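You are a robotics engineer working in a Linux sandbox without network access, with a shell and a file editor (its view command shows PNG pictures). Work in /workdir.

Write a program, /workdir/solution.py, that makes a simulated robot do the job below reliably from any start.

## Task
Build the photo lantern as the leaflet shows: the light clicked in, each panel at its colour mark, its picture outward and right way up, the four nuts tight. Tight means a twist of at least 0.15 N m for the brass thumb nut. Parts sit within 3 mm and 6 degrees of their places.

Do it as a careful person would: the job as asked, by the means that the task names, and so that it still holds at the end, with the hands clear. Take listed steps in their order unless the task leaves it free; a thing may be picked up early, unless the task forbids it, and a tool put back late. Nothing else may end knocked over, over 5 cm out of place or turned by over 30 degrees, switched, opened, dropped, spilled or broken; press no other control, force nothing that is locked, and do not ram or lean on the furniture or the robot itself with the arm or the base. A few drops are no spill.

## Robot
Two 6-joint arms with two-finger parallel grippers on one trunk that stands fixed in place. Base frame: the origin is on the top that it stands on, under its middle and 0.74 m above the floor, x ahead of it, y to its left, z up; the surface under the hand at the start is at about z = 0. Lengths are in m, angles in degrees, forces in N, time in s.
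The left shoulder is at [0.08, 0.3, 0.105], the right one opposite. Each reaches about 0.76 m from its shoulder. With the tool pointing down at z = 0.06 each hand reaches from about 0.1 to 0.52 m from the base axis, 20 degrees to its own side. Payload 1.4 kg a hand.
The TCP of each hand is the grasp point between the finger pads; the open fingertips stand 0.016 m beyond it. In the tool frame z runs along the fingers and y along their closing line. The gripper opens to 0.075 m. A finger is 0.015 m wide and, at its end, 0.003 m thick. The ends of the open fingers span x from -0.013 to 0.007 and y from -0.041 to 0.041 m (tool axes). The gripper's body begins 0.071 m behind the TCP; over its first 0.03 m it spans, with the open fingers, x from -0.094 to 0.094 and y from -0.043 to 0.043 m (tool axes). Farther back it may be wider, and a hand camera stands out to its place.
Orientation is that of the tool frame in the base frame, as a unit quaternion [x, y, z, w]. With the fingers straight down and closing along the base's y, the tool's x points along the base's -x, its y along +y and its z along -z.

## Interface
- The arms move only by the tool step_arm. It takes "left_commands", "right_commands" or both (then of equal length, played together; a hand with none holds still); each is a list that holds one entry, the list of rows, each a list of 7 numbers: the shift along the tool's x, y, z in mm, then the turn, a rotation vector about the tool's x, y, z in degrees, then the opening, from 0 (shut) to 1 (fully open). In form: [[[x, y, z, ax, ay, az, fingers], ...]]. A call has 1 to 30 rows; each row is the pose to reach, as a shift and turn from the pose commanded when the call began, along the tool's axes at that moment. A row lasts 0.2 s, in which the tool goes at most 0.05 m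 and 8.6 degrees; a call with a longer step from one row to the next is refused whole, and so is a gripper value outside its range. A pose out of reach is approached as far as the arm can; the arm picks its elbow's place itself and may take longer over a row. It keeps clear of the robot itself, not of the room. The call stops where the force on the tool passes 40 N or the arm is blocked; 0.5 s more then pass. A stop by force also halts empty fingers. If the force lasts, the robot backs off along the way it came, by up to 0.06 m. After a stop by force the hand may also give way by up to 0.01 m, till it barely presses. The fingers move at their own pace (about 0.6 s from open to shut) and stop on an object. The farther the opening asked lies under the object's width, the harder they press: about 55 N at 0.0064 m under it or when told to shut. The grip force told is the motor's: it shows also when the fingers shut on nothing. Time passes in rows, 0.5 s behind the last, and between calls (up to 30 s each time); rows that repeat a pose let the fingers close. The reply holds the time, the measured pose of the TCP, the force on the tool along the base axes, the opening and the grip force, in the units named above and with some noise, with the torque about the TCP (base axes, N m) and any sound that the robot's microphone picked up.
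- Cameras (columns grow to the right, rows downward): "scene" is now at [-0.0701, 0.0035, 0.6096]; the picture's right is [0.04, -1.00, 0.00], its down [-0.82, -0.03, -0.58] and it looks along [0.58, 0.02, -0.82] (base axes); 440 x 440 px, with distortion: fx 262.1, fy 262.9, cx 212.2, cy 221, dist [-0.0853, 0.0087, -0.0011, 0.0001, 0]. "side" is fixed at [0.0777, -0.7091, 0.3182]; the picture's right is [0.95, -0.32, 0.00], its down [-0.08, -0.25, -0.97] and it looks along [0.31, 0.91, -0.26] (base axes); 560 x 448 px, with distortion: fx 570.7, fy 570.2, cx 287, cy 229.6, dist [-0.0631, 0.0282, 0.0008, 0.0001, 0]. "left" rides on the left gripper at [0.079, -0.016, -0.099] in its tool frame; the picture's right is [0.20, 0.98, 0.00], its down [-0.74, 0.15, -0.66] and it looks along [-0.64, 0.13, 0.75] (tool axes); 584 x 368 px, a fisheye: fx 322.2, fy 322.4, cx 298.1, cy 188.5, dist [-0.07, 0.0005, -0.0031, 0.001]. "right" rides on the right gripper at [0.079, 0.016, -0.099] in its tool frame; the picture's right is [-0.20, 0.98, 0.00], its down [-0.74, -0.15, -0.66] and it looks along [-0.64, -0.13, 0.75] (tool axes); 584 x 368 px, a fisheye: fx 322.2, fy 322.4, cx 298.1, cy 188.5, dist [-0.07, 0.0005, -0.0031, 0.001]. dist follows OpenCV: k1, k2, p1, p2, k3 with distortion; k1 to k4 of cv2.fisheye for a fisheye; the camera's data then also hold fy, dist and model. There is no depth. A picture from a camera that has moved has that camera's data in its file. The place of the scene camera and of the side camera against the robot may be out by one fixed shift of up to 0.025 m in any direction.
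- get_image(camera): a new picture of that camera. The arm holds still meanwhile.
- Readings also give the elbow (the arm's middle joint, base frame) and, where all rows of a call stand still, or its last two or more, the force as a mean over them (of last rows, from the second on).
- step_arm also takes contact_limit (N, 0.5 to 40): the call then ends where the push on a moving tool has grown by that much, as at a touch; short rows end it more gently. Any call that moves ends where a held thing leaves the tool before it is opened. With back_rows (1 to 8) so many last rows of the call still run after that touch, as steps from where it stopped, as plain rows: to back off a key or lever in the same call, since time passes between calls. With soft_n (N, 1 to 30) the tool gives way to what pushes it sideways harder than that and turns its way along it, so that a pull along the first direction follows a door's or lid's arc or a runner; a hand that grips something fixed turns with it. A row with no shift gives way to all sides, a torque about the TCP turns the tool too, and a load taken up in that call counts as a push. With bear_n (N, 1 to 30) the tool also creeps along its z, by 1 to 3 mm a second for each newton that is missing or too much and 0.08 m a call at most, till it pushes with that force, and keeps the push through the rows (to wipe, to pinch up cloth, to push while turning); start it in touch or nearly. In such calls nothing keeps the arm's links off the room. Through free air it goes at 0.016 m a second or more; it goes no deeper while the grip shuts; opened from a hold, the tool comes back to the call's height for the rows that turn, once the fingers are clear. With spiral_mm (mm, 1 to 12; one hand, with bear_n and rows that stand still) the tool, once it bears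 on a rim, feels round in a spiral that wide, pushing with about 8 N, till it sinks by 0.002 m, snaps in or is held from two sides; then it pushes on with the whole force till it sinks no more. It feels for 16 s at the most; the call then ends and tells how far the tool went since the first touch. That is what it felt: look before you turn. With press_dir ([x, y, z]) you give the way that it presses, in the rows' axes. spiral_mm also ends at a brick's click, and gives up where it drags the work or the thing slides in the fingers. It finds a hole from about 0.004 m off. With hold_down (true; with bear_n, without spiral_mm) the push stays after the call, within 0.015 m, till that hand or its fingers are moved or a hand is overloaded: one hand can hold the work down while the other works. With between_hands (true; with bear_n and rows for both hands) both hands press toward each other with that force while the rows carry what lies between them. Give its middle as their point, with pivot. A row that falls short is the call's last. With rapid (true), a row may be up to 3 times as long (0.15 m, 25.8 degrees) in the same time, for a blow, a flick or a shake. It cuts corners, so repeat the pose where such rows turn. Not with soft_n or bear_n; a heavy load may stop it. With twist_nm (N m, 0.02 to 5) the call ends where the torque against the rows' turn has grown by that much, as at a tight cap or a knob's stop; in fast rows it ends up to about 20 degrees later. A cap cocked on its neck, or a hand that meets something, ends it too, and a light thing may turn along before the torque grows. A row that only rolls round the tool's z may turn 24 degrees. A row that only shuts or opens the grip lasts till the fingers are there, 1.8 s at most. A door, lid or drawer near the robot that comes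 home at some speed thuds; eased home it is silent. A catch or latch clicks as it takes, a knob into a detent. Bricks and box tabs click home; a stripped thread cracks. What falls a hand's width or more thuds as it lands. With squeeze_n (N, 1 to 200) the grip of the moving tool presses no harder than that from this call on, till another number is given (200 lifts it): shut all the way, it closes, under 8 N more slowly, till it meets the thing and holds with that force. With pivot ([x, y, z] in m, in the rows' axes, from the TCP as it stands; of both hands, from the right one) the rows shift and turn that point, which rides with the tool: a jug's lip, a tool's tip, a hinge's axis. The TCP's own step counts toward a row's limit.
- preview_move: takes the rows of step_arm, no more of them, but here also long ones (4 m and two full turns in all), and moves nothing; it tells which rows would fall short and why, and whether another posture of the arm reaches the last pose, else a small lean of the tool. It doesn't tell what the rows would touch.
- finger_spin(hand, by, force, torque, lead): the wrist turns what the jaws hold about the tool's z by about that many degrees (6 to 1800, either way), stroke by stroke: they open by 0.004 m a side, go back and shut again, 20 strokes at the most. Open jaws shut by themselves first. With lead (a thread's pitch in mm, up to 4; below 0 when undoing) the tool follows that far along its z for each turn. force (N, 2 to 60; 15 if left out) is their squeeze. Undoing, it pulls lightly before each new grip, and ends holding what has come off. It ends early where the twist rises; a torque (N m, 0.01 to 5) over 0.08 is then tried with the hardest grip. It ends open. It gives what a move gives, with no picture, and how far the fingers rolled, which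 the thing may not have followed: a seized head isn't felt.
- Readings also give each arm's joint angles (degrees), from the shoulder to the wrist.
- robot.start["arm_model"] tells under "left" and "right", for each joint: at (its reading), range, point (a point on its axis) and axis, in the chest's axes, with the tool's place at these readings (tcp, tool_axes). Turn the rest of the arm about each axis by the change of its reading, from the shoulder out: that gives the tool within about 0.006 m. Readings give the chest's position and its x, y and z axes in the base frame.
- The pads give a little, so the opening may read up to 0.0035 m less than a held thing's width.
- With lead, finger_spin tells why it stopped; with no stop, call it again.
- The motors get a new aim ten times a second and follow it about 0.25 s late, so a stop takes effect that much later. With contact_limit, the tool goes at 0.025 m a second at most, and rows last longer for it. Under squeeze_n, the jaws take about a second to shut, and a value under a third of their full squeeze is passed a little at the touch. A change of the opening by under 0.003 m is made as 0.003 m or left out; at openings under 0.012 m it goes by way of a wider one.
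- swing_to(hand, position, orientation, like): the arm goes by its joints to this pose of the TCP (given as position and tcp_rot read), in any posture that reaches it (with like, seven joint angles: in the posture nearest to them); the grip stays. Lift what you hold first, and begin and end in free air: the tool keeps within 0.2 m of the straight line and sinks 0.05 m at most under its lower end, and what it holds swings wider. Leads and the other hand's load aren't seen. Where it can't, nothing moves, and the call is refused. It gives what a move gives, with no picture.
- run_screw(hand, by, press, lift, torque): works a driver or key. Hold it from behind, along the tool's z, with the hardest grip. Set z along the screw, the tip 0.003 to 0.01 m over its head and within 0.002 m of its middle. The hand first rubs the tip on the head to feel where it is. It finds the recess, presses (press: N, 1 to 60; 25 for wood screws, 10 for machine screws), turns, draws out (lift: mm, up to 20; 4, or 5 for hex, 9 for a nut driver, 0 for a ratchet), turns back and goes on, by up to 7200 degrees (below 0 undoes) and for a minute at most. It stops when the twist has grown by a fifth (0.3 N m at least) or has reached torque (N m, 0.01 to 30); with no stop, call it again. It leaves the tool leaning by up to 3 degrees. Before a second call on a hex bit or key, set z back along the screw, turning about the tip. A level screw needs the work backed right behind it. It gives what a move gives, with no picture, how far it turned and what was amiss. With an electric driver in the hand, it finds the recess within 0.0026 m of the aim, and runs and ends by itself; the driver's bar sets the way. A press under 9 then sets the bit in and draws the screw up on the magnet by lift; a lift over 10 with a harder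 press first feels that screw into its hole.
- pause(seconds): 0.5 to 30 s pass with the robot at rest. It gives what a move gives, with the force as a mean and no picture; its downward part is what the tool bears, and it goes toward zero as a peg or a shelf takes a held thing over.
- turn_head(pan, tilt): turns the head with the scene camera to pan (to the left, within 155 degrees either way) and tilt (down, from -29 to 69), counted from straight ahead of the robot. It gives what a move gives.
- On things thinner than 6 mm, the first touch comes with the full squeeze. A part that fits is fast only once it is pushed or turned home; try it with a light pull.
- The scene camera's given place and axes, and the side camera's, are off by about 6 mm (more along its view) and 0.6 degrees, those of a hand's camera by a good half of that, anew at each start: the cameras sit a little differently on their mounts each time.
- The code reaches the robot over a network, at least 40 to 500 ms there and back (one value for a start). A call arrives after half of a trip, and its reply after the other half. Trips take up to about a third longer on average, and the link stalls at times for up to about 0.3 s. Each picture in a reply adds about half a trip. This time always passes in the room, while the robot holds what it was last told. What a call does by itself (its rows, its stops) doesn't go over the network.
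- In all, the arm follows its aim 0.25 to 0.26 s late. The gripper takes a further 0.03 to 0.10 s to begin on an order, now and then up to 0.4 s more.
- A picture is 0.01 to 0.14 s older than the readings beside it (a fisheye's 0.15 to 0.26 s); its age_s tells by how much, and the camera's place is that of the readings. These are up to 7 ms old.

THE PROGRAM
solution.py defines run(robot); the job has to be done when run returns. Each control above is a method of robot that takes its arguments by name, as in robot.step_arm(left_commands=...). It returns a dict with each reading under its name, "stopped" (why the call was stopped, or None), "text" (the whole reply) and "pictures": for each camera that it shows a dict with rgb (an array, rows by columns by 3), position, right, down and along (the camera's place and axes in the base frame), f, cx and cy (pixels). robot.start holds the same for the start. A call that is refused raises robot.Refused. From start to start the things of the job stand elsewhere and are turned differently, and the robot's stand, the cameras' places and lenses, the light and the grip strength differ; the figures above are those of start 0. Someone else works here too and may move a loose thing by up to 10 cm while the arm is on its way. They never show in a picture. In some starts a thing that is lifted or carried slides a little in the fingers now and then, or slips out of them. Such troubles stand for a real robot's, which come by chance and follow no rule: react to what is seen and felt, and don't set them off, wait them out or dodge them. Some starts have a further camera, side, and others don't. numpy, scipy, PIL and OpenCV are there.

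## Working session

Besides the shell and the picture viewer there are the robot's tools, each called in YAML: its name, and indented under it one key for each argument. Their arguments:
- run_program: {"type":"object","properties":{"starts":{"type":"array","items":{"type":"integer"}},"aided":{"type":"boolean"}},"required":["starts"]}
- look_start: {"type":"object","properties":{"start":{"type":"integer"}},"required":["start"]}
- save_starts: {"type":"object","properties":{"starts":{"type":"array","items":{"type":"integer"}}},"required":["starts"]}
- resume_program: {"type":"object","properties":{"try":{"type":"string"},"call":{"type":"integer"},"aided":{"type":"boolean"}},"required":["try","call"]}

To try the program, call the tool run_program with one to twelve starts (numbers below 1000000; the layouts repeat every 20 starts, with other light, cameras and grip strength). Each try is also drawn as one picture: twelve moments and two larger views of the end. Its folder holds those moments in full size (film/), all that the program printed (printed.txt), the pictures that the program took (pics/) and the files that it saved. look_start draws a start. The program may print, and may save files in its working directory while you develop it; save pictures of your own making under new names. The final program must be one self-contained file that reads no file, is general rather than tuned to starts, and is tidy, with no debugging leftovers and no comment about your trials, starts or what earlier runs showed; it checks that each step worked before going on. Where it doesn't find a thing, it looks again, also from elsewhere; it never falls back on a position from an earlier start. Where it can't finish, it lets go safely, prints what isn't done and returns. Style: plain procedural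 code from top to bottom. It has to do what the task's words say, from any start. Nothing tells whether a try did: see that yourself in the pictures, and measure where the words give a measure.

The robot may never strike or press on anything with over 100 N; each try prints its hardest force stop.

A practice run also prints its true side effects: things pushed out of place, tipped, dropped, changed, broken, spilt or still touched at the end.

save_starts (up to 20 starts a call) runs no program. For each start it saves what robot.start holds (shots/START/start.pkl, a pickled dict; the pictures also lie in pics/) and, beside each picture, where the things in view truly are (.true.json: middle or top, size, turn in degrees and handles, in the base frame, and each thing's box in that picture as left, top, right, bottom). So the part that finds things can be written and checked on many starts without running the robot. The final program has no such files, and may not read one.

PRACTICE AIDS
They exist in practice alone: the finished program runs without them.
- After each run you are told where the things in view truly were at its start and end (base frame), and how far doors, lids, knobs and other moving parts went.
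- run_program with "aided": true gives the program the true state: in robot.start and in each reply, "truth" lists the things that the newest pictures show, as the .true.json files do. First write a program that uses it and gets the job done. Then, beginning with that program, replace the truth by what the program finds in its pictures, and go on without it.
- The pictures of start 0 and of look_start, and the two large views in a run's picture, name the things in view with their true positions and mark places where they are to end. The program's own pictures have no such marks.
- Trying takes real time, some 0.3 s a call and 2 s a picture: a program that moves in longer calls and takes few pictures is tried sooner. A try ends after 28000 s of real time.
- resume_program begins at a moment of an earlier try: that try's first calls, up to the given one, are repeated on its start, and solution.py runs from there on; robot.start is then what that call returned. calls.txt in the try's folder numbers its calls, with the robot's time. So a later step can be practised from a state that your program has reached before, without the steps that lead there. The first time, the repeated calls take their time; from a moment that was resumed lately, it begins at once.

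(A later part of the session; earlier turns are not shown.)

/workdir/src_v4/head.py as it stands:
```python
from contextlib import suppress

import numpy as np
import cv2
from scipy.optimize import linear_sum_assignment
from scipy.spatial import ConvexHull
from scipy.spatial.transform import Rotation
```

```bash
cd /workdir; cat src/head.py src/geo.py src/arm.py src/plan.py
```

```text
from contextlib import suppress
from functools import cache
from itertools import product

import numpy as np
import cv2
from scipy.optimize import linear_sum_assignment
from scipy.spatial import ConvexHull
from scipy.spatial.transform import Rotation
# ---------------------------------------------------------------- poses and cameras

def rot(v):
    """Rotation matrix of a rotation vector in degrees."""
    return cv2.Rodrigues(np.radians(np.asarray(v, float)))[0]


def rvec(R):
    """Rotation vector, in degrees, of a rotation matrix or a pose."""
    R = R[:3, :3]
    twice_sine = np.array([R[2, 1] - R[1, 2], R[0, 2] - R[2, 0], R[1, 0] - R[0, 1]])
    size = np.sqrt(twice_sine @ twice_sine)
    if size < 1e-4 and R.trace() < 0:
        return np.degrees(cv2.Rodrigues(R)[0].ravel())
    return twice_sine * np.degrees(np.arctan2(size, R.trace() - 1)) / max(size, 1e-15)


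def pose(p=(0, 0, 0), R=None):
    T = np.eye(4)
    T[:3, 3] = p
    if R is not None:
        T[:3, :3] = R[:3, :3]
    return T


def inv(T):
    return pose(-T[:3, :3].T @ T[:3, 3], T[:3, :3].T)


def turn(yaw):
    return rot((0, 0, yaw))


def nudge(x):
    """Pose of six numbers: a shift in mm and a rotation vector in degrees."""
    return pose(x[:3], rot(x[3:6]))


def six(T):
    return np.r_[T[:3, 3], rvec(T)]


def carry(T, P):
    return np.asarray(P, float) @ T[:3, :3].T + T[:3, 3]


def unit(v):
    return v / (np.linalg.norm(v, axis=-1, keepdims=True) + 1e-12)


def wrap(angle, period=360.0):
    return (angle + period / 2) % period - period / 2


def heading(way):
    return np.degrees(np.arctan2(way[1], way[0]))


def tilt_of(T):
    return float(np.degrees(np.arccos(np.clip(T[2, 2], -1, 1))))


def stated_pose(pic):
    axes = np.array([pic["right"], pic["down"], pic["along"]], float).T
    return pose(np.array(pic["position"]) * 1000, Rotation.from_matrix(axes).as_matrix())


def project(pic, X):
    """Pixels of points given in the camera's frame."""
    k = pic["dist"]
    if pic["model"] == "fisheye":
        r = np.hypot(X[..., 0], X[..., 1]) + 1e-9
        t = np.minimum(np.arctan2(r, X[..., 2]), 1.5)
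        t2 = t * t
        s = t * (1 + t2 * (k[0] + t2 * (k[1] + t2 * (k[2] + t2 * k[3])))) / r
        x, y = X[..., 0] * s, X[..., 1] * s
    else:
        z = np.maximum(X[..., 2], 1e-3)
        a, b = X[..., 0] / z, X[..., 1] / z
        r2 = np.minimum(a * a + b * b, 3.0)
        s = 1 + r2 * (k[0] + r2 * (k[1] + r2 * k[4]))
        x = a * s + 2 * k[2] * a * b + k[3] * (r2 + 2 * a * a)
        y = b * s + k[2] * (r2 + 2 * b * b) + 2 * k[3] * a * b
    return np.stack([pic["cx"] + pic["f"] * x, pic["cy"] + pic["fy"] * y], -1)


def rays(pic, uv):
    """Unit rays, in the camera's frame, through pixels."""
    K = np.array([[pic["f"], 0, pic["cx"]], [0, pic["fy"], pic["cy"]], [0, 0, 1.0]])
    undistort = cv2.fisheye.undistortPoints if pic["model"] == "fisheye" else cv2.undistortPoints
    flat = undistort(np.array(uv, float).reshape(-1, 1, 2), K, np.array(pic["dist"], float))[:, 0]
    return unit(np.c_[flat, np.ones(len(flat))])


def sample(image, uv):
    """Image values at an array (rows, columns, 2) of pixels."""
    uv = np.clip(uv, -50, 5000).astype(np.float32)
    return cv2.remap(image, uv[..., 0], uv[..., 1], cv2.INTER_LINEAR, borderMode=cv2.BORDER_REPLICATE)


# ---------------------------------------------------------------- the arms

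HANDS = ("left", "right")
SIDE_OF = {"left": 1, "right": -1}
JOINTS = [0, 1, 3, 4, 5, 6]
# For each joint: its play and its lag from friction (degrees), the give of its link (degrees per N m)
# and the stiffness of its drive (N m per degree).
BACKLASH = np.array([0.13, 0.02, 0.01, 0.01, 0.06, 0.02])
FRICTION = np.array([0.2, 0.3, 0.2, 0.22, 0.22, 0.22])
FLEX = np.array([0, 0.06, 0.14, 0.1, 0.54, 0.49])
STIFFNESS = np.array([1.3, 1.3, 1.3, 0.14, 0.14, 0.14])
OPEN = 75.0

arms = {}
link = {}


class Failed(Exception):
    """A step that could not be done."""


def other(hand):
    return "left" if hand == "right" else "right"


def read_pose(reply, hand):
    return pose(np.array(reply[hand + "_position"]) * 1000, Rotation.from_quat(reply[hand + "_tcp_rot"]).as_matrix())


def set_up_arms(robot):
    link["robot"] = robot
    link["snapped"] = False
    start = robot.start
    for hand in HANDS:
        model = start["arm_model"][hand]
        home = pose(read_pose(start, hand)[:3, 3], Rotation.from_matrix(np.array(model["tool_axes"]).T).as_matrix())
        at = np.array(model["at"])[JOINTS]
        arms[hand] = {
            "at": at, "home": home, "limits": np.array(model["range"])[JOINTS],
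            "points": (np.array(model["point"])[JOINTS] - model["tcp"]) * 1000 + home[:3, 3],
            "axes": unit(np.array(model["axis"])[JOINTS]),
            "mount": inv(home) @ stated_pose(start["pictures"][hand]), "seen_from": home,
            "q": at.copy(), "aim": at.copy(), "goal": at.copy(), "slack": at.copy(), "sag": np.zeros(6),
            "jaws": OPEN, "gap": start[hand + "_opening"] * 1000}


def chain(hand, q):
    """The tool's pose in the robot's frame at joint angles q, with the joints' points and axes."""
    arm = arms[hand]
    R, shift, points, axes = np.eye(3), np.zeros(3), [], []
    for point, axis, spin in zip(arm["points"], arm["axes"], arm["axes"] * np.radians(q - arm["at"])[:, None]):
        points.append(R @ point + shift)
        axes.append(R @ axis)
        R = R @ cv2.Rodrigues(spin)[0]
        shift = points[-1] - R @ point
    return pose(shift, R) @ arm["home"], np.array(points), np.array(axes)


def jacobian(hand, q, tip=(0, 0, 0)):
    """Shift of a point of the tool (mm) and its turn (degrees) for each degree of each joint."""
    T, points, axes = chain(hand, q)
    return np.vstack([np.radians(np.cross(axes, carry(T, tip) - points)).T, axes.T])


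def difference(T, now):
    return np.r_[T[:3, 3] - now[:3, 3], rvec(T[:3, :3] @ now[:3, :3].T)]


def solve(hand, forward, T, q):
    """Joint angles near q at which forward(q) is T, and their margin to the joints' ends."""
    q = np.array(q, float)
    weight = np.array([1, 1, 1, 3, 3, 3])
    for _ in range(25):
        miss = difference(T, forward(q)) * weight
        if np.abs(miss).max() < 0.01:
            limits = arms[hand]["limits"]
            return q, np.minimum(q - limits[:, 0], limits[:, 1] - q).min()
        J = jacobian(hand, q) * weight[:, None]
        step = np.linalg.solve(J.T @ J + 1e-3 * np.eye(6), J.T @ miss)
        q += step * min(1, 25 / np.abs(step).max())
    return q, -180.0


def note_joints(hand, q):
    """Takes in joint readings; behind each, the link stays put until its play is used up."""
    arms[hand]["q"] = q
    arms[hand]["slack"] = np.clip(arms[hand]["slack"], q - BACKLASH, q + BACKLASH)


def note_reply(reply):
    """Blends the rounded readings of the tool's pose and of the joints."""
    weight = np.array([14, 14, 14, 28, 28, 28])
    for hand in HANDS:
        q = np.array(reply[hand + "_joint angles"])[JOINTS]
        J = jacobian(hand, q) * weight[:, None]
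        miss = difference(read_pose(reply, hand), chain(hand, q)[0]) * weight
        note_joints(hand, q + np.linalg.solve(J.T @ J + 25 ** 2 * np.eye(6), J.T @ miss))
        arms[hand]["gap"] = reply[hand + "_opening"] * 1000
        arms[hand]["force"] = np.array(reply[hand + "_contact_force"])
        arms[hand]["torque"] = np.array(reply[hand + "_ft_torque"])
    sounds = " ".join(line for line in reply["text"].splitlines() if line.startswith("heard"))
    link["snapped"] |= "snap" in sounds or "click" in sounds
    return reply


def take_up_aim(hand):
    """After a stop the commanded pose is unknown, so it is set anew to where the arm is."""
    arm = arms[hand]
    arm["aim"], arm["goal"] = arm["q"].copy(), arm["q"].copy()
    T = chain(hand, arm["aim"])[0]
    try:
        note_reply(link["robot"].swing_to(hand=hand, position=(T[:3, 3] / 1000).tolist(),
                                          orientation=Rotation.from_matrix(T[:3, :3]).as_quat().tolist(),
                                          like=np.insert(arm["aim"], 2, 0).tolist()))
    except link["robot"].Refused:
        arm["aim"] = arm["q"] + arm["sag"]
    log("   took up aim", arm["aim"] - arm["q"])  #DBG


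def play(hand, aims, jaws=None, **options):
    """Sends joint aims as rows, with one opening (mm) or one for each row."""
    arm = arms[hand]
    jaws = np.broadcast_to(arm["jaws"] if jaws is None else jaws, len(aims))
    while len(aims):
        back = inv(chain(hand, arm["aim"])[0])
        moves = np.array([six(back @ chain(hand, q)[0]) for q in aims[:30]])
        turns = np.r_[np.linalg.norm(np.diff(moves[:, 3:], axis=0), axis=1), np.inf]
        n = 1 + np.argmax(turns > (25 if options.get("rapid") else 8.5))
        part, aims, gaps, jaws = aims[:n], aims[n:], jaws[:n], jaws[n:]
        rows = np.c_[moves[:n], np.clip(gaps / OPEN, 0, 1)].tolist()
        try:
            reply = link["robot"].step_arm(**{hand + "_commands": [rows]}, **options)
        except link["robot"].Refused as reason:
            arm["goal"] = arm["aim"] - arm["sag"]
            raise Failed("a move of the %s arm was refused: %s" % (hand, reason))
        held_back = arm["aim"] - arm["q"]
        held_back -= np.clip(held_back, -3 * FRICTION, 3 * FRICTION)
        for q in part[:-1]:
            note_joints(hand, np.clip(arm["q"], q - held_back - FRICTION, q - held_back + FRICTION))
        note_reply(reply)
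        arm["aim"], arm["jaws"] = np.array(part[-1]), gaps[-1]
        log_reply(hand, reply)  #DBG
        if reply["stopped"] or "out of reach" in reply["text"]:
            take_up_aim(hand)
            raise Failed("the %s arm was stopped: %s" % (hand, reply["stopped"] or "out of reach"))


def in_rows(hand, start, aims, shift=40.0, spin=7.5):
    """The aims, with others put between them wherever a step is too long for one row."""
    rows, before = [], chain(hand, start)[0]
    for q in aims:
        after = chain(hand, q)[0]
        step = difference(after, before)
        n = int(max(np.linalg.norm(step[:3]) / shift, np.linalg.norm(step[3:]) / spin)) + 1
        rows += list(np.linspace(start, q, n + 1)[1:])
        start, before = q, after
    return rows


def lead_along(hand, path):
    """Aims that take the joints along a path, leading each by its play and by what friction and load hold it back."""
    arm = arms[hand]
    last = arm["goal"]
    lead = np.clip(arm["aim"] - last - arm["sag"], -FRICTION, FRICTION)
    trail = first_trail = arm["slack"] - arm["q"]
    aims = []
    for q in path:
        lead = np.clip(lead + 2 * (q - last), -FRICTION, FRICTION)
        trail = np.clip(trail - 2 * (q - last), -BACKLASH, BACKLASH)
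        arm["goal"], last = q + first_trail - trail, q
        aims.append(np.clip(arm["goal"] + lead + arm["sag"], arm["limits"][:, 0] + 0.3, arm["limits"][:, 1] - 0.3))
    return aims


def follow(hand, path, jaws=None):
    play(hand, in_rows(hand, arms[hand]["aim"], lead_along(hand, path + path[-1:])), jaws)


def learn_sag(hand, gain=0.6):
    """After a move through free air: what the joints still lack is put down to the load."""
    arm = arms[hand]
    arm["sag"] += gain * np.clip(arm["goal"] - arm["q"], -1, 1)


def set_jaws(hand, gap, **options):
    play(hand, [arms[hand]["aim"]] * 3, gap, **options)


# ---------------------------------------------------------------- reach, clearance and routes

def facing(yaw, lean=0.0, spin=0.0):
    """Fingers leaning from straight down toward the bearing yaw, then turned by spin about themselves."""
    return turn(yaw) @ rot((0, -lean, 0)) @ turn(spin) @ rot((0, 180, 0))


def lifted(T, height):
    return pose((0, 0, height)) @ T


def foot_of(hand):
    return carry(from_robot(), arms[hand]["points"][0])


def bearing(hand, point):
    """Bearing of a point of the kit's frame from an arm's foot."""
    return heading(np.array(point[:2]) - foot_of(hand)[:2])


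def nearest_hands(point):
    return sorted(HANDS, key=lambda hand: np.linalg.norm(foot_of(hand)[:2] - point[:2]))


def reach(hand, T, near=None):
    """Joint readings that put the tool at T, and their margin to the joints' ends."""
    plain = inv(from_robot()) @ T
    if near is None:
        ahead = heading(carry(plain, (-44, 0, -170)) - arms[hand]["points"][0])
        spin = wrap(np.degrees(np.arctan2(-plain[0, 1], plain[1, 1])) - ahead)
        guess = (-SIDE_OF[hand] * ahead, 15, 85, 60, 90, SIDE_OF[hand] * spin)
        near, margin = solve(hand, lambda q: chain(hand, q)[0], plain, guess)
        if margin < -12:
            return near, margin
    return solve(hand, lambda q: tool_at(hand, q), T, near)


def need(hand, T, near=None):
    q, margin = reach(hand, T, arms[hand]["goal"] if near is None else near)
    if margin < 0:
        raise Failed("a pose is out of the %s arm's reach" % hand)
    return q


def obstacles(hand, later=()):
    """All that an arm can run into: by name the things that it doesn't hold, by number the other arm's parts.

    The other arm counts where it is and in its later postures."""
    parts = {name: (thing["shape"], place_of(name)) for name, thing in things.items() if thing["hand"] != hand}
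    arm = arms[other(hand)]
    parts.update(enumerate(part for q in (arm["q"], *later) for part in arm_parts(other(hand), q, arm["jaws"])))
    return parts


def fixtures():
    """The things that no hand holds."""
    return {name: (thing["shape"], place_of(name)) for name, thing in things.items() if not thing["hand"]}


def distance(points, shape):
    return min((points @ planes[:, :3].T + planes[:, 3]).max(1).min() for planes in shape["solids"])


def room_at(points, name):
    """How far points of the kit's frame stay from a thing."""
    return distance(carry(inv(place_of(name)), points), things[name]["shape"])


def clearance(hand, q, gap, around, close=(), load=True):
    """How far the arm and its load stay from the obstacles, up to 30 mm; those it works on count as 7 mm farther."""
    moving = arm_parts(hand, q, gap)
    moving += [(thing["shape"], moving[0][1] @ in_holder(name))
               for name, thing in things.items() if load and thing["hand"] == hand]
    carried = np.arange(len(moving)) >= 8
    centres = np.array([carry(T, shape["centre"]) for shape, T in moving])
    radii = np.array([shape["radius"] for shape, _ in moving])
    upper_arm = carry(from_robot(), np.linspace(*chain(hand, q)[1][1:3], 8))
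    least = min(30, distance(carry(inv(moving[0][1]), upper_arm), CAMERAS[hand]) - 36)
    for name, (shape, T) in around.items():
        back = inv(T)
        extra = 7 if name in close else 0 if isinstance(name, str) else -30 if shape is JOINT else -12
        local = carry(back, centres)
        bounds = np.min([(local @ planes[:, :3].T + planes[:, 3]).max(1) for planes in shape["solids"]], 0) - radii
        extra += 30 * ((name == "robot") & carried)
        for k in np.nonzero(bounds + extra < least)[0]:
            part, between = moving[k][0], back @ moving[k][1]
            least = min(least, extra[k] + distance(carry(between, part["points"]), shape),
                        extra[k] + distance(carry(inv(between), shape["points"]), part))
    return least


def joint_path(hand, q0, q1):
    ends = difference(chain(hand, q1)[0], chain(hand, q0)[0])
    n = int(max(np.linalg.norm(ends[:3]) / 26, np.linalg.norm(ends[3:]) / 6.5, np.abs(q1 - q0).max() / 6)) + 1
    return list(np.linspace(q0, q1, n + 1)[1:])


def straight_path(hand, T, step=12.0, start=None):
    q = arms[hand]["goal"] if start is None else start
    T0 = tool_at(hand, q)
    way = difference(T, T0)
    n = int(max(np.linalg.norm(way[:3]) / step, np.linalg.norm(way[3:]) / 6)) + 1
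    path = []
    for k in range(1, n + 1):
        q = need(hand, pose(T0[:3, 3] + way[:3] * k / n, rot(way[3:] * k / n) @ T0[:3, :3]), q)
        path.append(q)
    return path


def glide(hand, T, step=12.0, jaws=None):
    """To T in a straight line, by so many mm a row."""
    follow(hand, straight_path(hand, T, step), jaws)


def rest_joints(hand):
    foot = foot_of(hand)
    return reach(hand, pose((foot[0] + 235, foot[1], 250), facing(0, 28)))[0]


def raised(hand, q):
    """Postures above q and back toward the arm's foot, leaning as far forward as the wrist needs for their height."""
    T = tool_at(hand, q)
    ahead = turn(bearing(hand, T[:3, 3]))
    found = []
    for back, height in ((0, 30), (0, 75), (0, 130), (50, 40), (90, 110)):
        for lean in (0, 10, 22, 36):
            R = ahead @ rot((0, -lean, 0)) @ ahead.T @ T[:3, :3]
            above, margin = reach(hand, pose(T[:3, 3] + ahead @ (-back, 0, height), R), q)
            if margin > 1:
                found.append(above)
                break
    return found


def draw_off(hand, rise, jaws=None):
    """Lifts a hand straight up; it leans forward where the wrist needs that."""
    T = tool(hand)
    ahead = turn(bearing(hand, T[:3, 3]))
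    path = [arms[hand]["goal"]]
    lean = 0.0
    for height in np.linspace(0, rise, int(rise / 8) + 2)[1:]:
        for lean in lean + np.arange(5) * 2.0:
            R = ahead @ rot((0, -lean, 0)) @ ahead.T @ T[:3, :3]
            q, margin = reach(hand, pose(T[:3, 3] + (0, 0, height), R), path[-1])
            if margin > 0.5:
                path.append(q)
                break
    follow(hand, path[1:] or path, jaws)


def route(hand, goal, gap):
    """The shortest way to the joint angles goal, by a few postures between, that keeps clear of everything."""
    around = obstacles(hand)
    starts, ends = [arms[hand]["goal"], *raised(hand, arms[hand]["goal"])], [goal, *raised(hand, goal)]
    nodes = starts + ends + [rest_joints(hand)]
    last, rest = len(starts), len(nodes) - 1
    limits = [(tool_at(hand, q)[:3, 3], clearance(hand, q, gap, around) - 1.5) for q in (starts[0], goal)]
    if limits[1][1] < -3:
        raise Failed("the %s arm has no room at its goal" % hand)

    @cache
    def slack_of(a, b, growth):
        """The room that is lacking from one posture to another, where more is wanted the farther from both ends."""
        slack = 0.0
        for q in np.linspace(nodes[a], nodes[b], 2 * len(joint_path(hand, nodes[a], nodes[b])) + 1)[1:]:
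            point = tool_at(hand, q)[:3, 3]
            wanted = min(18, *(room + growth * np.linalg.norm(point - end) for end, room in limits))
            slack = min(slack, clearance(hand, q, gap, around) - wanted)
            if slack < -6:
                break
        return slack

    ways = [list(dict.fromkeys([0, a, *middle, b, last])) for a in range(last) for b in range(last, rest)
            for middle in ((), (rest,))]
    ways.sort(key=lambda way: sum(np.linalg.norm(nodes[a] - nodes[b]) + 4 for a, b in zip(way, way[1:])))
    for growth, least in ((0.12, 0), (0.12, -3), (0.12, -6), (0.03, -3)):
        for way in ways:
            if all(slack_of(a, b, growth) >= least for a, b in zip(way, way[1:])):
                log("   route", hand, way, growth, least)  #DBG
                return [q for a, b in zip(way, way[1:]) for q in joint_path(hand, nodes[a], nodes[b]) + [nodes[b]]]
    raise Failed("the %s arm found no free way" % hand)


def load_of(hand):
    return [name for name in things if holder(name) == hand]


def come_clear(hand):
    """Lifts a hand straight up for as long as it, or what it holds, is within something."""
    around = {name: part for name, part in fixtures().items() if name not in BOUNDS}
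    for _ in range(6):
        if clearance(hand, arms[hand]["goal"], arms[hand]["gap"], around) < min(
                0, clearance(hand, arms[hand]["goal"], arms[hand]["gap"], {})):
            log("   come clear", hand)  #DBG
            draw_off(hand, 20)


def travel(hand, goal, jaws=None, make_way=True):
    """Through free air to a pose or to joint angles; the other arm is parked first if it is in the way."""
    if np.ndim(goal) == 2:
        goal = need(hand, goal, reach(hand, goal)[0])
    come_clear(hand)
    gap = arms[hand]["gap"] if jaws is None else jaws
    try:
        path = route(hand, goal, gap)
    except Failed:
        if not make_way or load_of(other(hand)):
            raise
        log("   make way", hand)  #DBG
        rest(other(hand), 40, False)
        path = route(hand, goal, gap)
    follow(hand, path, jaws)
    learn_sag(hand)


def rest(hand, aside=0.0, make_way=True):
    """Parks an arm high up, swung outward by at least so many degrees."""
    q = rest_joints(hand)
    q[0] = min(q[0] - aside, arms[hand]["goal"][0]) if np.abs(arms[hand]["goal"] - q)[1:].max() < 3 else q[0] - aside
    if np.abs(arms[hand]["goal"] - q).max() > 3:
        travel(hand, q, None, make_way)


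def view_pose(hand, target, R, distance, below=14.0):
    """Tool pose with the axes R whose camera sees target at this distance, so many degrees clear of its axis."""
    way = rot((below, 0, 0)) @ (0, 0, 1)
    return pose(np.array(target, float) - R @ carry(mount_of(hand), way * distance), R)


def in_view(hand, q, name):
    """The points of a thing's edges, in the kit's frame, that a hand's camera would see from the joint angles q."""
    parts = blockers_for(hand, q)
    shape, T = parts[name]
    seen = visible_pieces(link["robot"].start["pictures"][hand], shape, T, all_but(parts, name))
    return carry(tool_at(hand, q) @ mount_of(hand) @ T, seen[:, :3])


def go_and_watch(hand, target, names, later=(), distances=(170, 205, 240, 280, 330)):
    """Takes an empty hand to where its camera sees most of the named things near the point target."""
    around = obstacles(hand, later)
    views = []
    for yaw in bearing(hand, target) + np.array([0, 30, -30, 60, -60]):
        for lean in (14, 28, 42, 55, 66):
            for distance in distances:
                q, margin = reach(hand, view_pose(hand, target, facing(yaw, lean), distance, 12))
                if margin < 2 or clearance(hand, q, OPEN, around) < 16:
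                    continue
                score = (150 / distance) ** 2
                for name in names:
                    off = np.linalg.norm(in_view(hand, q, name) - target, axis=1)
                    score *= (0.5 + (1 / (1 + (off / 40) ** 2)).sum()) ** (1.5 / len(names))
                views.append((-score, yaw, lean, distance, q))
                break
    for view in sorted(views, key=lambda view: view[0])[:5]:
        log("   watch", hand, names, np.array(view[:4]))  #DBG
        try:
            travel(hand, view[-1], OPEN, False)
            return True
        except Failed:
            continue
    return False
```

```bash
cd /workdir; cat src/hold.py
```

```text
# ---------------------------------------------------------------- picking up and fitting in

PAD = np.array([-2.0, 0.0, 7.5])
# Heights over an opening: to carry a part there, and to line it up.
CARRY, HOVER = 22.0, 3.5
# How far a part may have slid in the fingers, along the tool's axes, and the base in its frame.
SLIDE = np.array([7.0, 0.3, 7.0, 0.5, 7.0, 0.5])
BASE_PLAY = np.array([0.5, 0.5, 0.03, 0.03, 0.03, 0.4])
GROUND = ("board", "room")
# Bearings of a hand's fingers against that of its arm, the best first.
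ASIDE = np.array([0, 20, -20, 40, -40, 60, -60, 80, -80, 100, -100])
# The hands and poses with which the part now in work was gripped; a new attempt prefers others.
tried = []


def grip(point, yaw, lean):
    """The tool's pose, in a part's frame, with its pads at point."""
    return pose(point, facing(yaw, lean)) @ pose(-PAD)


def short_of(name, G, distance):
    """The tool's pose so far short of a grip: above it, or straight back from the edge of a fallen panel."""
    T = place_of(name) @ G
    return T @ pose((0, 0, -distance)) if things[name].get("fallen") else lifted(T, distance)


def askew(name, G):
    """The room that a part with flat faces needs between fingers that don't lie square to them."""
    return 10 * KINDS[kind_of(name)]["flat"] * np.sqrt(max(1 - np.max(G[:3, 1] ** 2), 0))


def ease_at(hand, stops, gap, around, close, least):
    """How easily a hand takes some poses: 1 with ample reach and room. It gives up once that is under least."""
    score, joints = 1.0, []
    for T in stops:
        q, margin = reach(hand, T)
        joints.append(q)
        score = min(score, margin / 5)
        if score <= least:
            return score
    for q in joints:
        score = min(score, clearance(hand, q, gap, around, close, False) / 9)
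        if score <= least:
            break
    return score


def choose_grip(name, options, fall, close, least=0.25):
    """The first of the options (hand, grip, goal) with reach, room and a view at both ends, or else the best."""
    start, around, kind = place_of(name), fixtures(), KINDS[kind_of(name)]
    best, at_start = (least, None), {}
    for hand, G, goal in options:
        room = (kind["width"] + min(kind["spare"], 12) + askew(name, G), around, (name, *close), best[0])
        key = (hand, G.tobytes())
        if key not in at_start:
            stops = [short_of(name, G, kind["rise"] * k) for k in (0, 1, 0.5)]
            score = ease_at(hand, stops, *room)
            if score > best[0]:
                score = min(score, 0.3 + len(in_view(hand, reach(hand, stops[1])[0], name)) / 50)
            at_start[key] = score, 0.6 ** sum(hand == used and np.abs(difference(stops[0], T)).max() < 14 for used, T in tried)
        score, freshness = at_start[key]
        if score * freshness > best[0]:
            score = min(score, ease_at(hand, [lifted(goal @ G, fall * k) for k in (0, 1, 0.5)], *room))
        if score * freshness > best[0]:
            best = (score * freshness, (hand, G, goal))
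            if best[0] >= 1:
                break
    if best[1] is None:
        raise Failed("no way was found to hold the %s" % name)
    tried.append((best[1][0], start @ best[1][1]))
    log("grip", name, best[0], best[1][0], "fingers", (start @ best[1][1])[:3, 2], best[1][1][:3, 3])  #DBG
    return best[1]


def take_hold(hand, name, point):
    """Notes a thing as held at its point: the pads centre it and square it to themselves."""
    kind = KINDS[kind_of(name)]
    things[name].update(start=place_of(name), width=min(arms[hand]["gap"], kind["width"]))
    X = inv(tool(hand)) @ place_of(name)
    across = X[1, :3]
    if kind["flat"]:
        k = (np.abs(across) / kind["shape"]["points"].max(0)).argmax()
        squared = np.eye(3)[k] * np.sign(across[k])
    else:
        squared = unit(across * (1, 1, 0))
    R = X[:3, :3] @ rot(unit(np.cross(squared, across)) * np.degrees(np.arccos(min(squared @ across, 1))))
    log("   held at", carry(X, point), "gap", arms[hand]["gap"], np.degrees(np.cross(squared, across)))  #DBG
    T = pose(carry(X, point) * (1, 0, 1), R) @ pose(-np.array(point))
    put(name, T, along_axes(T, (1.5, 0.25, 1.5, 0.4, 1.5, 0.4 if kind["flat"] else 1.5)), hand, middle=point)


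def pick(hand, name, G):
    """Grips a thing, looking at it from a little way off and again between the fingers.

    Then it is lifted, or else the other hand, which held it, lets go."""
    kind, giver = KINDS[kind_of(name)], holder(name)
    width, rise, doubt = kind["width"], kind["rise"], doubt_of(name, kind["doubt"])
    narrow = width + kind["spare"] + askew(name, G)
    if not giver:
        rest(other(hand), 40 * (place_of(name)[1, 3] * SIDE_OF[hand] < 0))
    above = need(hand, short_of(name, G, rise), reach(hand, place_of(name) @ G)[0])
    around = obstacles(hand)
    wide = [gap for gap in (OPEN, (OPEN + narrow) / 2) if clearance(hand, above, gap, around, [name]) > 10]
    travel(hand, above, (wide + [narrow])[0])
    loosen(name, doubt)
    if not observe([hand], name, doubt=doubt * 9):
        raise Failed("the %s wasn't where it had been" % name)
    for tolerance in (2.4, 3.2, 4.0):
        glide(hand, short_of(name, G, rise), jaws=narrow)
        glide(hand, short_of(name, G, rise * 0.45), 7)
        learn_sag(hand, 0.7)
        glide(hand, place_of(name) @ G, 5)
        learn_sag(hand, 0.3)
        loosen(name, doubt / 9)
        if sight([look(hand)], name, doubt * 4) == 0:
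            break
        log("   arrived", difference(place_of(name) @ G, tool(hand)))  #DBG
        if np.linalg.norm(difference(place_of(name) @ G, tool(hand))[:3]) < tolerance:
            set_jaws(hand, 0)
            if max(width - 4.5, 0.4) < arms[hand]["gap"] < width + 1.5 + 2 * askew(name, G):
                take_hold(hand, name, carry(G, PAD))
                if giver:
                    set_jaws(giver, narrow)
                    glide(giver, tool(giver) @ pose((0, 0, -rise)), 7)
                else:
                    draw_off(hand, 28)
                return check_hold(name)
            log("   bad gap", arms[hand]["gap"])  #DBG
            set_jaws(hand, narrow)
            break
    glide(hand, short_of(name, G, rise), 8)
    raise Failed("the %s wasn't gripped" % name)


def holding(name, T):
    """The tool's pose that puts the held thing at T."""
    return T @ inv(in_holder(name))


def check_hold(name):
    gap, width = arms[holder(name)]["gap"], things[name]["width"]
    if gap < max(width - 3, width / 2):
        raise Failed("the %s left the fingers" % name)


def measure_held(name, others=()):
    """Looks with both cameras at how the held thing lies in the fingers, and at the things it is to meet."""
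    hand = holder(name)
    check_hold(name)
    loosen(name, doubt_of(name, SLIDE / 7))
    if not observe((hand, other(hand)), name, *others, doubt=doubt_of(name, SLIDE)):
        raise Failed("the %s isn't seen in the fingers" % name)


def bring(name, goal, height, others, later=()):
    """Takes the held thing to a height over its goal, and has the other hand watch it there."""
    hand = holder(name)
    if np.linalg.norm(off_goal(name, goal)[:2]) < 12:
        glide(hand, holding(name, lifted(goal, height + CARRY)), 7)
    else:
        travel(hand, holding(name, lifted(goal, height + CARRY)))
    check_hold(name)
    later = [*later, *(need(hand, holding(name, lifted(goal, z))) for z in (height / 2, 0))]
    go_and_watch(other(hand), goal[:3, 3] + (0, 0, height + 10), [name, *others], later)
    measure_held(name, [thing for thing in others if thing != "base"])


def ramp_to(hand, q, gain):
    """Comes down to q the same way each time, so that friction leaves the same lag, and learns that lag."""
    arm = arms[hand]
    rise = jacobian(hand, q)[2]
    ways = np.where(np.abs(rise) > 0.4, np.sign(rise), 1)
    aim = q + arm["sag"] - ways * FRICTION
    aims = [aim + ways * (0.8, 1, 1, 0.9, 0.9, 0.9) * k for k in (1, 1, 1, 0.75, 0.5, 0.25, 0, 0, 0)]
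    arm["goal"] = q
    play(hand, in_rows(hand, arm["aim"], np.clip(aims, arm["limits"][:, 0] + 0.2, arm["limits"][:, 1] - 0.2)))
    arm["sag"] += gain * np.clip(q - arm["q"], -0.8, 0.8)


def off_goal(name, T, point=(0, 0, 0)):
    return carry(place_of(name), point) - carry(T, point)


def depth_in(name, T, point=(0, 0, 0)):
    """How far a point of the held thing is down in the opening at T; 0 if it is beside it."""
    off = off_goal(name, T, point)
    log("   depth", off, arms[holder(name)]["force"])  #DBG
    return -off[2] if np.hypot(off[0], off[1]) < 4 else 0.0


def sink(name, goal, points, tolerance, depth, others=()):
    """Brings points of the held thing just over their places at goal(), and lowers it by the shoulder alone.

    The other joints stay stuck where they are, so the thing comes down where it was measured.
    Returns how far it went in."""
    hand = holder(name)
    arm = arms[hand]
    points = np.array(points, float)
    shoulder = np.eye(6)[1]
    for n in range(18):
        q = need(hand, holding(name, goal()))
        shoulder_up = shoulder / jacobian(hand, q, carry(in_holder(name), points[0]))[2, 1]
        ramp_to(hand, q + shoulder_up * (HOVER + 2 * (n < 2)), max(0.8 / (1 + 0.4 * n), 0.25))
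        if n == 1:
            measure_held(name, others)
        down = tool_at(hand, arm["q"] + shoulder * (q - arm["q"])) @ in_holder(name)
        miss = (carry(down, points) - carry(goal(), points)) @ goal()[:3, :2]
        log("   home", n, miss.ravel(), "z", off_goal(name, goal(), points[0])[2].round(1))  #DBG
        if n > 1 and (np.abs(miss) < np.array(tolerance) * (1 + n / 16)).all():
            break
    way = shoulder_up * (off_goal(name, goal(), points[0])[2] + depth)
    arm["goal"] = arm["q"] - way
    play(hand, [arm["aim"] - way * k for k in (0.2, 0.4, 0.6, 0.8, 1, 1)])
    return depth_in(name, goal(), points[0])


def wiggle(name, T, size, spin, pivot=(0, 0, 0)):
    """Circles the held thing's aim round T, so that it can fall into a hole that it stands on."""
    hand = holder(name)
    path = [arms[hand]["goal"]]
    for k in range(25):
        r, a = min(1, (k + 1) / 8, (24 - k) / 5), k * np.pi / 4
        shake = pose(r * np.multiply(size, (np.cos(a), np.sin(a), 0)), turn(r * spin * np.sin(0.7 * a)))
        path.append(need(hand, holding(name, T @ pose(pivot) @ shake @ pose(-np.array(pivot))), path[-1]))
    follow(hand, path[1:])
    loosen("base", BASE_PLAY)


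def enter(name, goal, points, tolerance, depth, enough, others=()):
    """Sinks the held thing into the opening at goal(), feeling round for it after a miss."""
    for attempt in range(5):
        if sink(name, goal, points, tolerance, depth, others) > enough:
            return
        wiggle(name, lifted(goal(), -depth), 2.5 + attempt / 2, 1.5)
        if depth_in(name, goal(), points[0]) > enough:
            return
        glide(holder(name), holding(name, lifted(goal(), 9)))
    raise Failed("the %s didn't go in" % name)


def lower(name, T):
    """Lowers a held thing, which is guided, to T; wiggles it where it hangs."""
    hand = holder(name)
    stuck = 0
    while off_goal(name, T)[2] > 1.2 + 2.5 * stuck:
        if stuck == 4:
            raise Failed("the %s stuck on its way down" % name)
        level = max(off_goal(name, T)[2] - (18 if stuck else 32), 0)
        glide(hand, holding(name, lifted(T, level - 2.5)), 7)
        if off_goal(name, T)[2] - level > (3 if level else 1.2):
            stuck += 1
            wiggle(name, lifted(T, max(off_goal(name, T)[2] - 6, -3)), 1 + stuck / 2, 1.0 + stuck)
        log("   lower", level, difference(place_of(name), T), arms[hand]["force"], stuck)  #DBG


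def press(hand, tip, force, rows=6):
    """Leans the joints' aims off their places so that a point of the tool pushes straight down with force."""
    arm = arms[hand]
    torques = np.degrees(jacobian(hand, arm["q"], tip)[2]) * -force / 1000
    aim = np.clip(arm["q"] + arm["sag"] + torques / STIFFNESS, arm["limits"][:, 0] + 0.2, arm["limits"][:, 1] - 0.2)
    arm["goal"] = arm["q"].copy()
    play(hand, in_rows(hand, arm["aim"], np.linspace(arm["aim"], aim, rows + 1)[1:]))


def ease(hand):
    """Takes the aims back to where the joints are, so that the hand pushes on nothing."""
    arm = arms[hand]
    arm["goal"] = arm["q"].copy()
    play(hand, in_rows(hand, arm["aim"], np.linspace(arm["aim"], arm["q"] + arm["sag"], 4)[1:]))


def resting(name, R, spot):
    """The pose, with the axes R, in which a part touches the ground at spot."""
    shape = things[name]["shape"]
    return pose(spot - (*(R @ shape["centre"])[:2], (shape["points"] @ R[2]).min()), R)


def touch_down(name, goal):
    """Takes the held part to its goal on the mat, going on downward till it must have touched."""
    hand = holder(name)
    travel(hand, holding(name, lifted(goal, 25)))
    check_hold(name)
    observe([hand], name, doubt=doubt_of(name, SLIDE))
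    glide(hand, holding(name, lifted(goal, 7)), 6)
    learn_sag(hand, 1.0)
    glide(hand, holding(name, lifted(goal, -4)), 2.5)
    log("   touch down", difference(place_of(name), goal), arms[hand]["force"])  #DBG


def let_go(name, sigma, rise, spare=10.0):
    """Opens the fingers a little and draws them off upward."""
    hand = holder(name)
    ease(hand)
    put(name, place_of(name), sigma)
    loosen("base", BASE_PLAY)
    set_jaws(hand, things[name]["width"] + spare)
    draw_off(hand, rise)


def free_spots(name, hand):
    """The places on the mat, on a hand's own side, with the most room round them."""
    around = all_but(fixtures(), name, "board", *BOUNDS)
    size = things[name]["shape"]["radius"]
    spots = [np.array([x, y * SIDE_OF[hand], MAT_TOP]) for x in (-55, -25, -80) for y in (185, 150, 220, 255, 285)]
    room = [min(65, *(distance(carry(inv(T), [spot + (0, 0, 10)]), shape) - size for shape, T in around))
            for spot in spots]
    return [spots[k] for k in np.argsort(-np.array(room), kind="stable")[:3] if room[k] > 12 - size / 5]


def tipping_grips(name, end, change, along=0.0, roll=0.0):
    """Ways to take a part near its middle and set it on a free spot with one end (1 or -1) tipped upward by change.

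    A hand leans farthest both ways when it faces well aside of its arm, so that is how the part is set down."""
    start, kind = place_of(name), KINDS[kind_of(name)]
    options = []
    for hand in nearest_hands(start[:3, 3]):
        if 25 < tilt_of(start) < 155:
            yaws = [(heading(way * end * start[:3, 2]), way) for way in (-1, 1)]
        else:
            yaws = heading(start[:3, 0]) + np.arange(4) * 90 if kind["flat"] else bearing(hand, start[:3, 3]) + ASIDE
            yaws = [(yaw, way) for yaw in yaws for way in ((-1, 1) if change else (1,))]
        for spot, (yaw, way) in product(free_spots(name, hand), yaws):
            for last in [8 + way * 44] if change > 45 else (22, 10, 32, 0, -12, 42, 54, -26):
                first, point = last - way * change, np.array([0, 0, kind["grip"] + along])
                R = turn(roll) @ start[:3, :3].T @ facing(yaw, first)
                for lean in (first, last):
                    up = R @ facing(0, lean)[2]
                    point += up * max(13.3 + lean / 40 - point @ up + (kind["shape"]["points"] @ up).min(), 0)
                options += [(hand, pose(point, R) @ pose(-PAD),
                             resting(name, facing(bearing(hand, spot) + off, last) @ R.T, spot))
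                            for off in (65, -65, 80, -80) + (30, -30) * (change <= 45)]
    return options


def put_down(name, goals=()):
    """Sets the held part on the mat, at a goal or else just as it is held, lets go, and looks how it lies."""
    spots = free_spots(name, holder(name))
    for goal in [*goals, *(resting(name, place_of(name)[:3, :3], spot) for spot in spots)]:
        with suppress(Failed):
            touch_down(name, goal)
            break
    else:
        raise Failed("the %s couldn't be set down" % name)
    let_go(name, (2, 2, 1, 1, 1, 1), KINDS[kind_of(name)]["rise"] + 25 * (name in POSTS), 14)
    middle = carry(place_of(name), things[name]["shape"]["centre"])
    yaw = heading(place_of(name)[:3, 2 if 25 < tilt_of(goal) < 155 else 0])
    if not inspect(name, ways_to_lie(kind_of(name), *middle[:2], yaw)):
        raise Failed("the %s isn't where it was set down" % name)


def set_aside(name):
    """Tips a part upward by up to a quarter turn, or else lays it where it can be taken better."""
    tilt = tilt_of(place_of(name))
    tips, moves = [(1, tilt - 90 * (tilt > 135) - short) for short in (6, 14)], [(1, 0)]
    if name in POSTS and tilt > 25:
        tips = [(1, tilt - 6)] + [(-1, 174 - tilt)] * (tilt > 86)
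        moves = [(1, tilt - 90, along, roll) for roll in (0, 15, -15, 30, -30) for along in (0, 20, -20, 36, -36)]
    try:
        options = [option for way in tips if tilt > 25 for option in tipping_grips(name, *way)]
        hand, G, goal = choose_grip(name, options, 25, GROUND, 0.65)
    except Failed:
        hand, G, goal = choose_grip(name, (option for way in moves for option in tipping_grips(name, *way)), 25, GROUND)
    things[name].pop("goal", None)
    pick(hand, name, G)
    put_down(name, [goal @ pose(R=turn(rvec(G @ in_holder(name))[2]))])


def take(name, grips_for, fall, close):
    """Picks a part up, unless it is held so already, with one of the grips (hand, grip, goal) for the way it stands.

    One that has fallen over or stands out of reach is first set aside."""
    if holder(name):
        if "goal" in things[name]:
            return
        put_down(name)
    for attempt in range(6):
        start = place_of(name)
        try:
            least = 0.7 if name in NUTS and not attempt else 0.25
            hand, G, goal = choose_grip(name, grips_for(start) if tilt_of(start) < 25 else [], fall, close, least)
        except Failed:
            set_aside(name)
            continue
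        things[name]["goal"] = goal
        return pick(hand, name, G)
    raise Failed("the %s couldn't be stood upright" % name)
```

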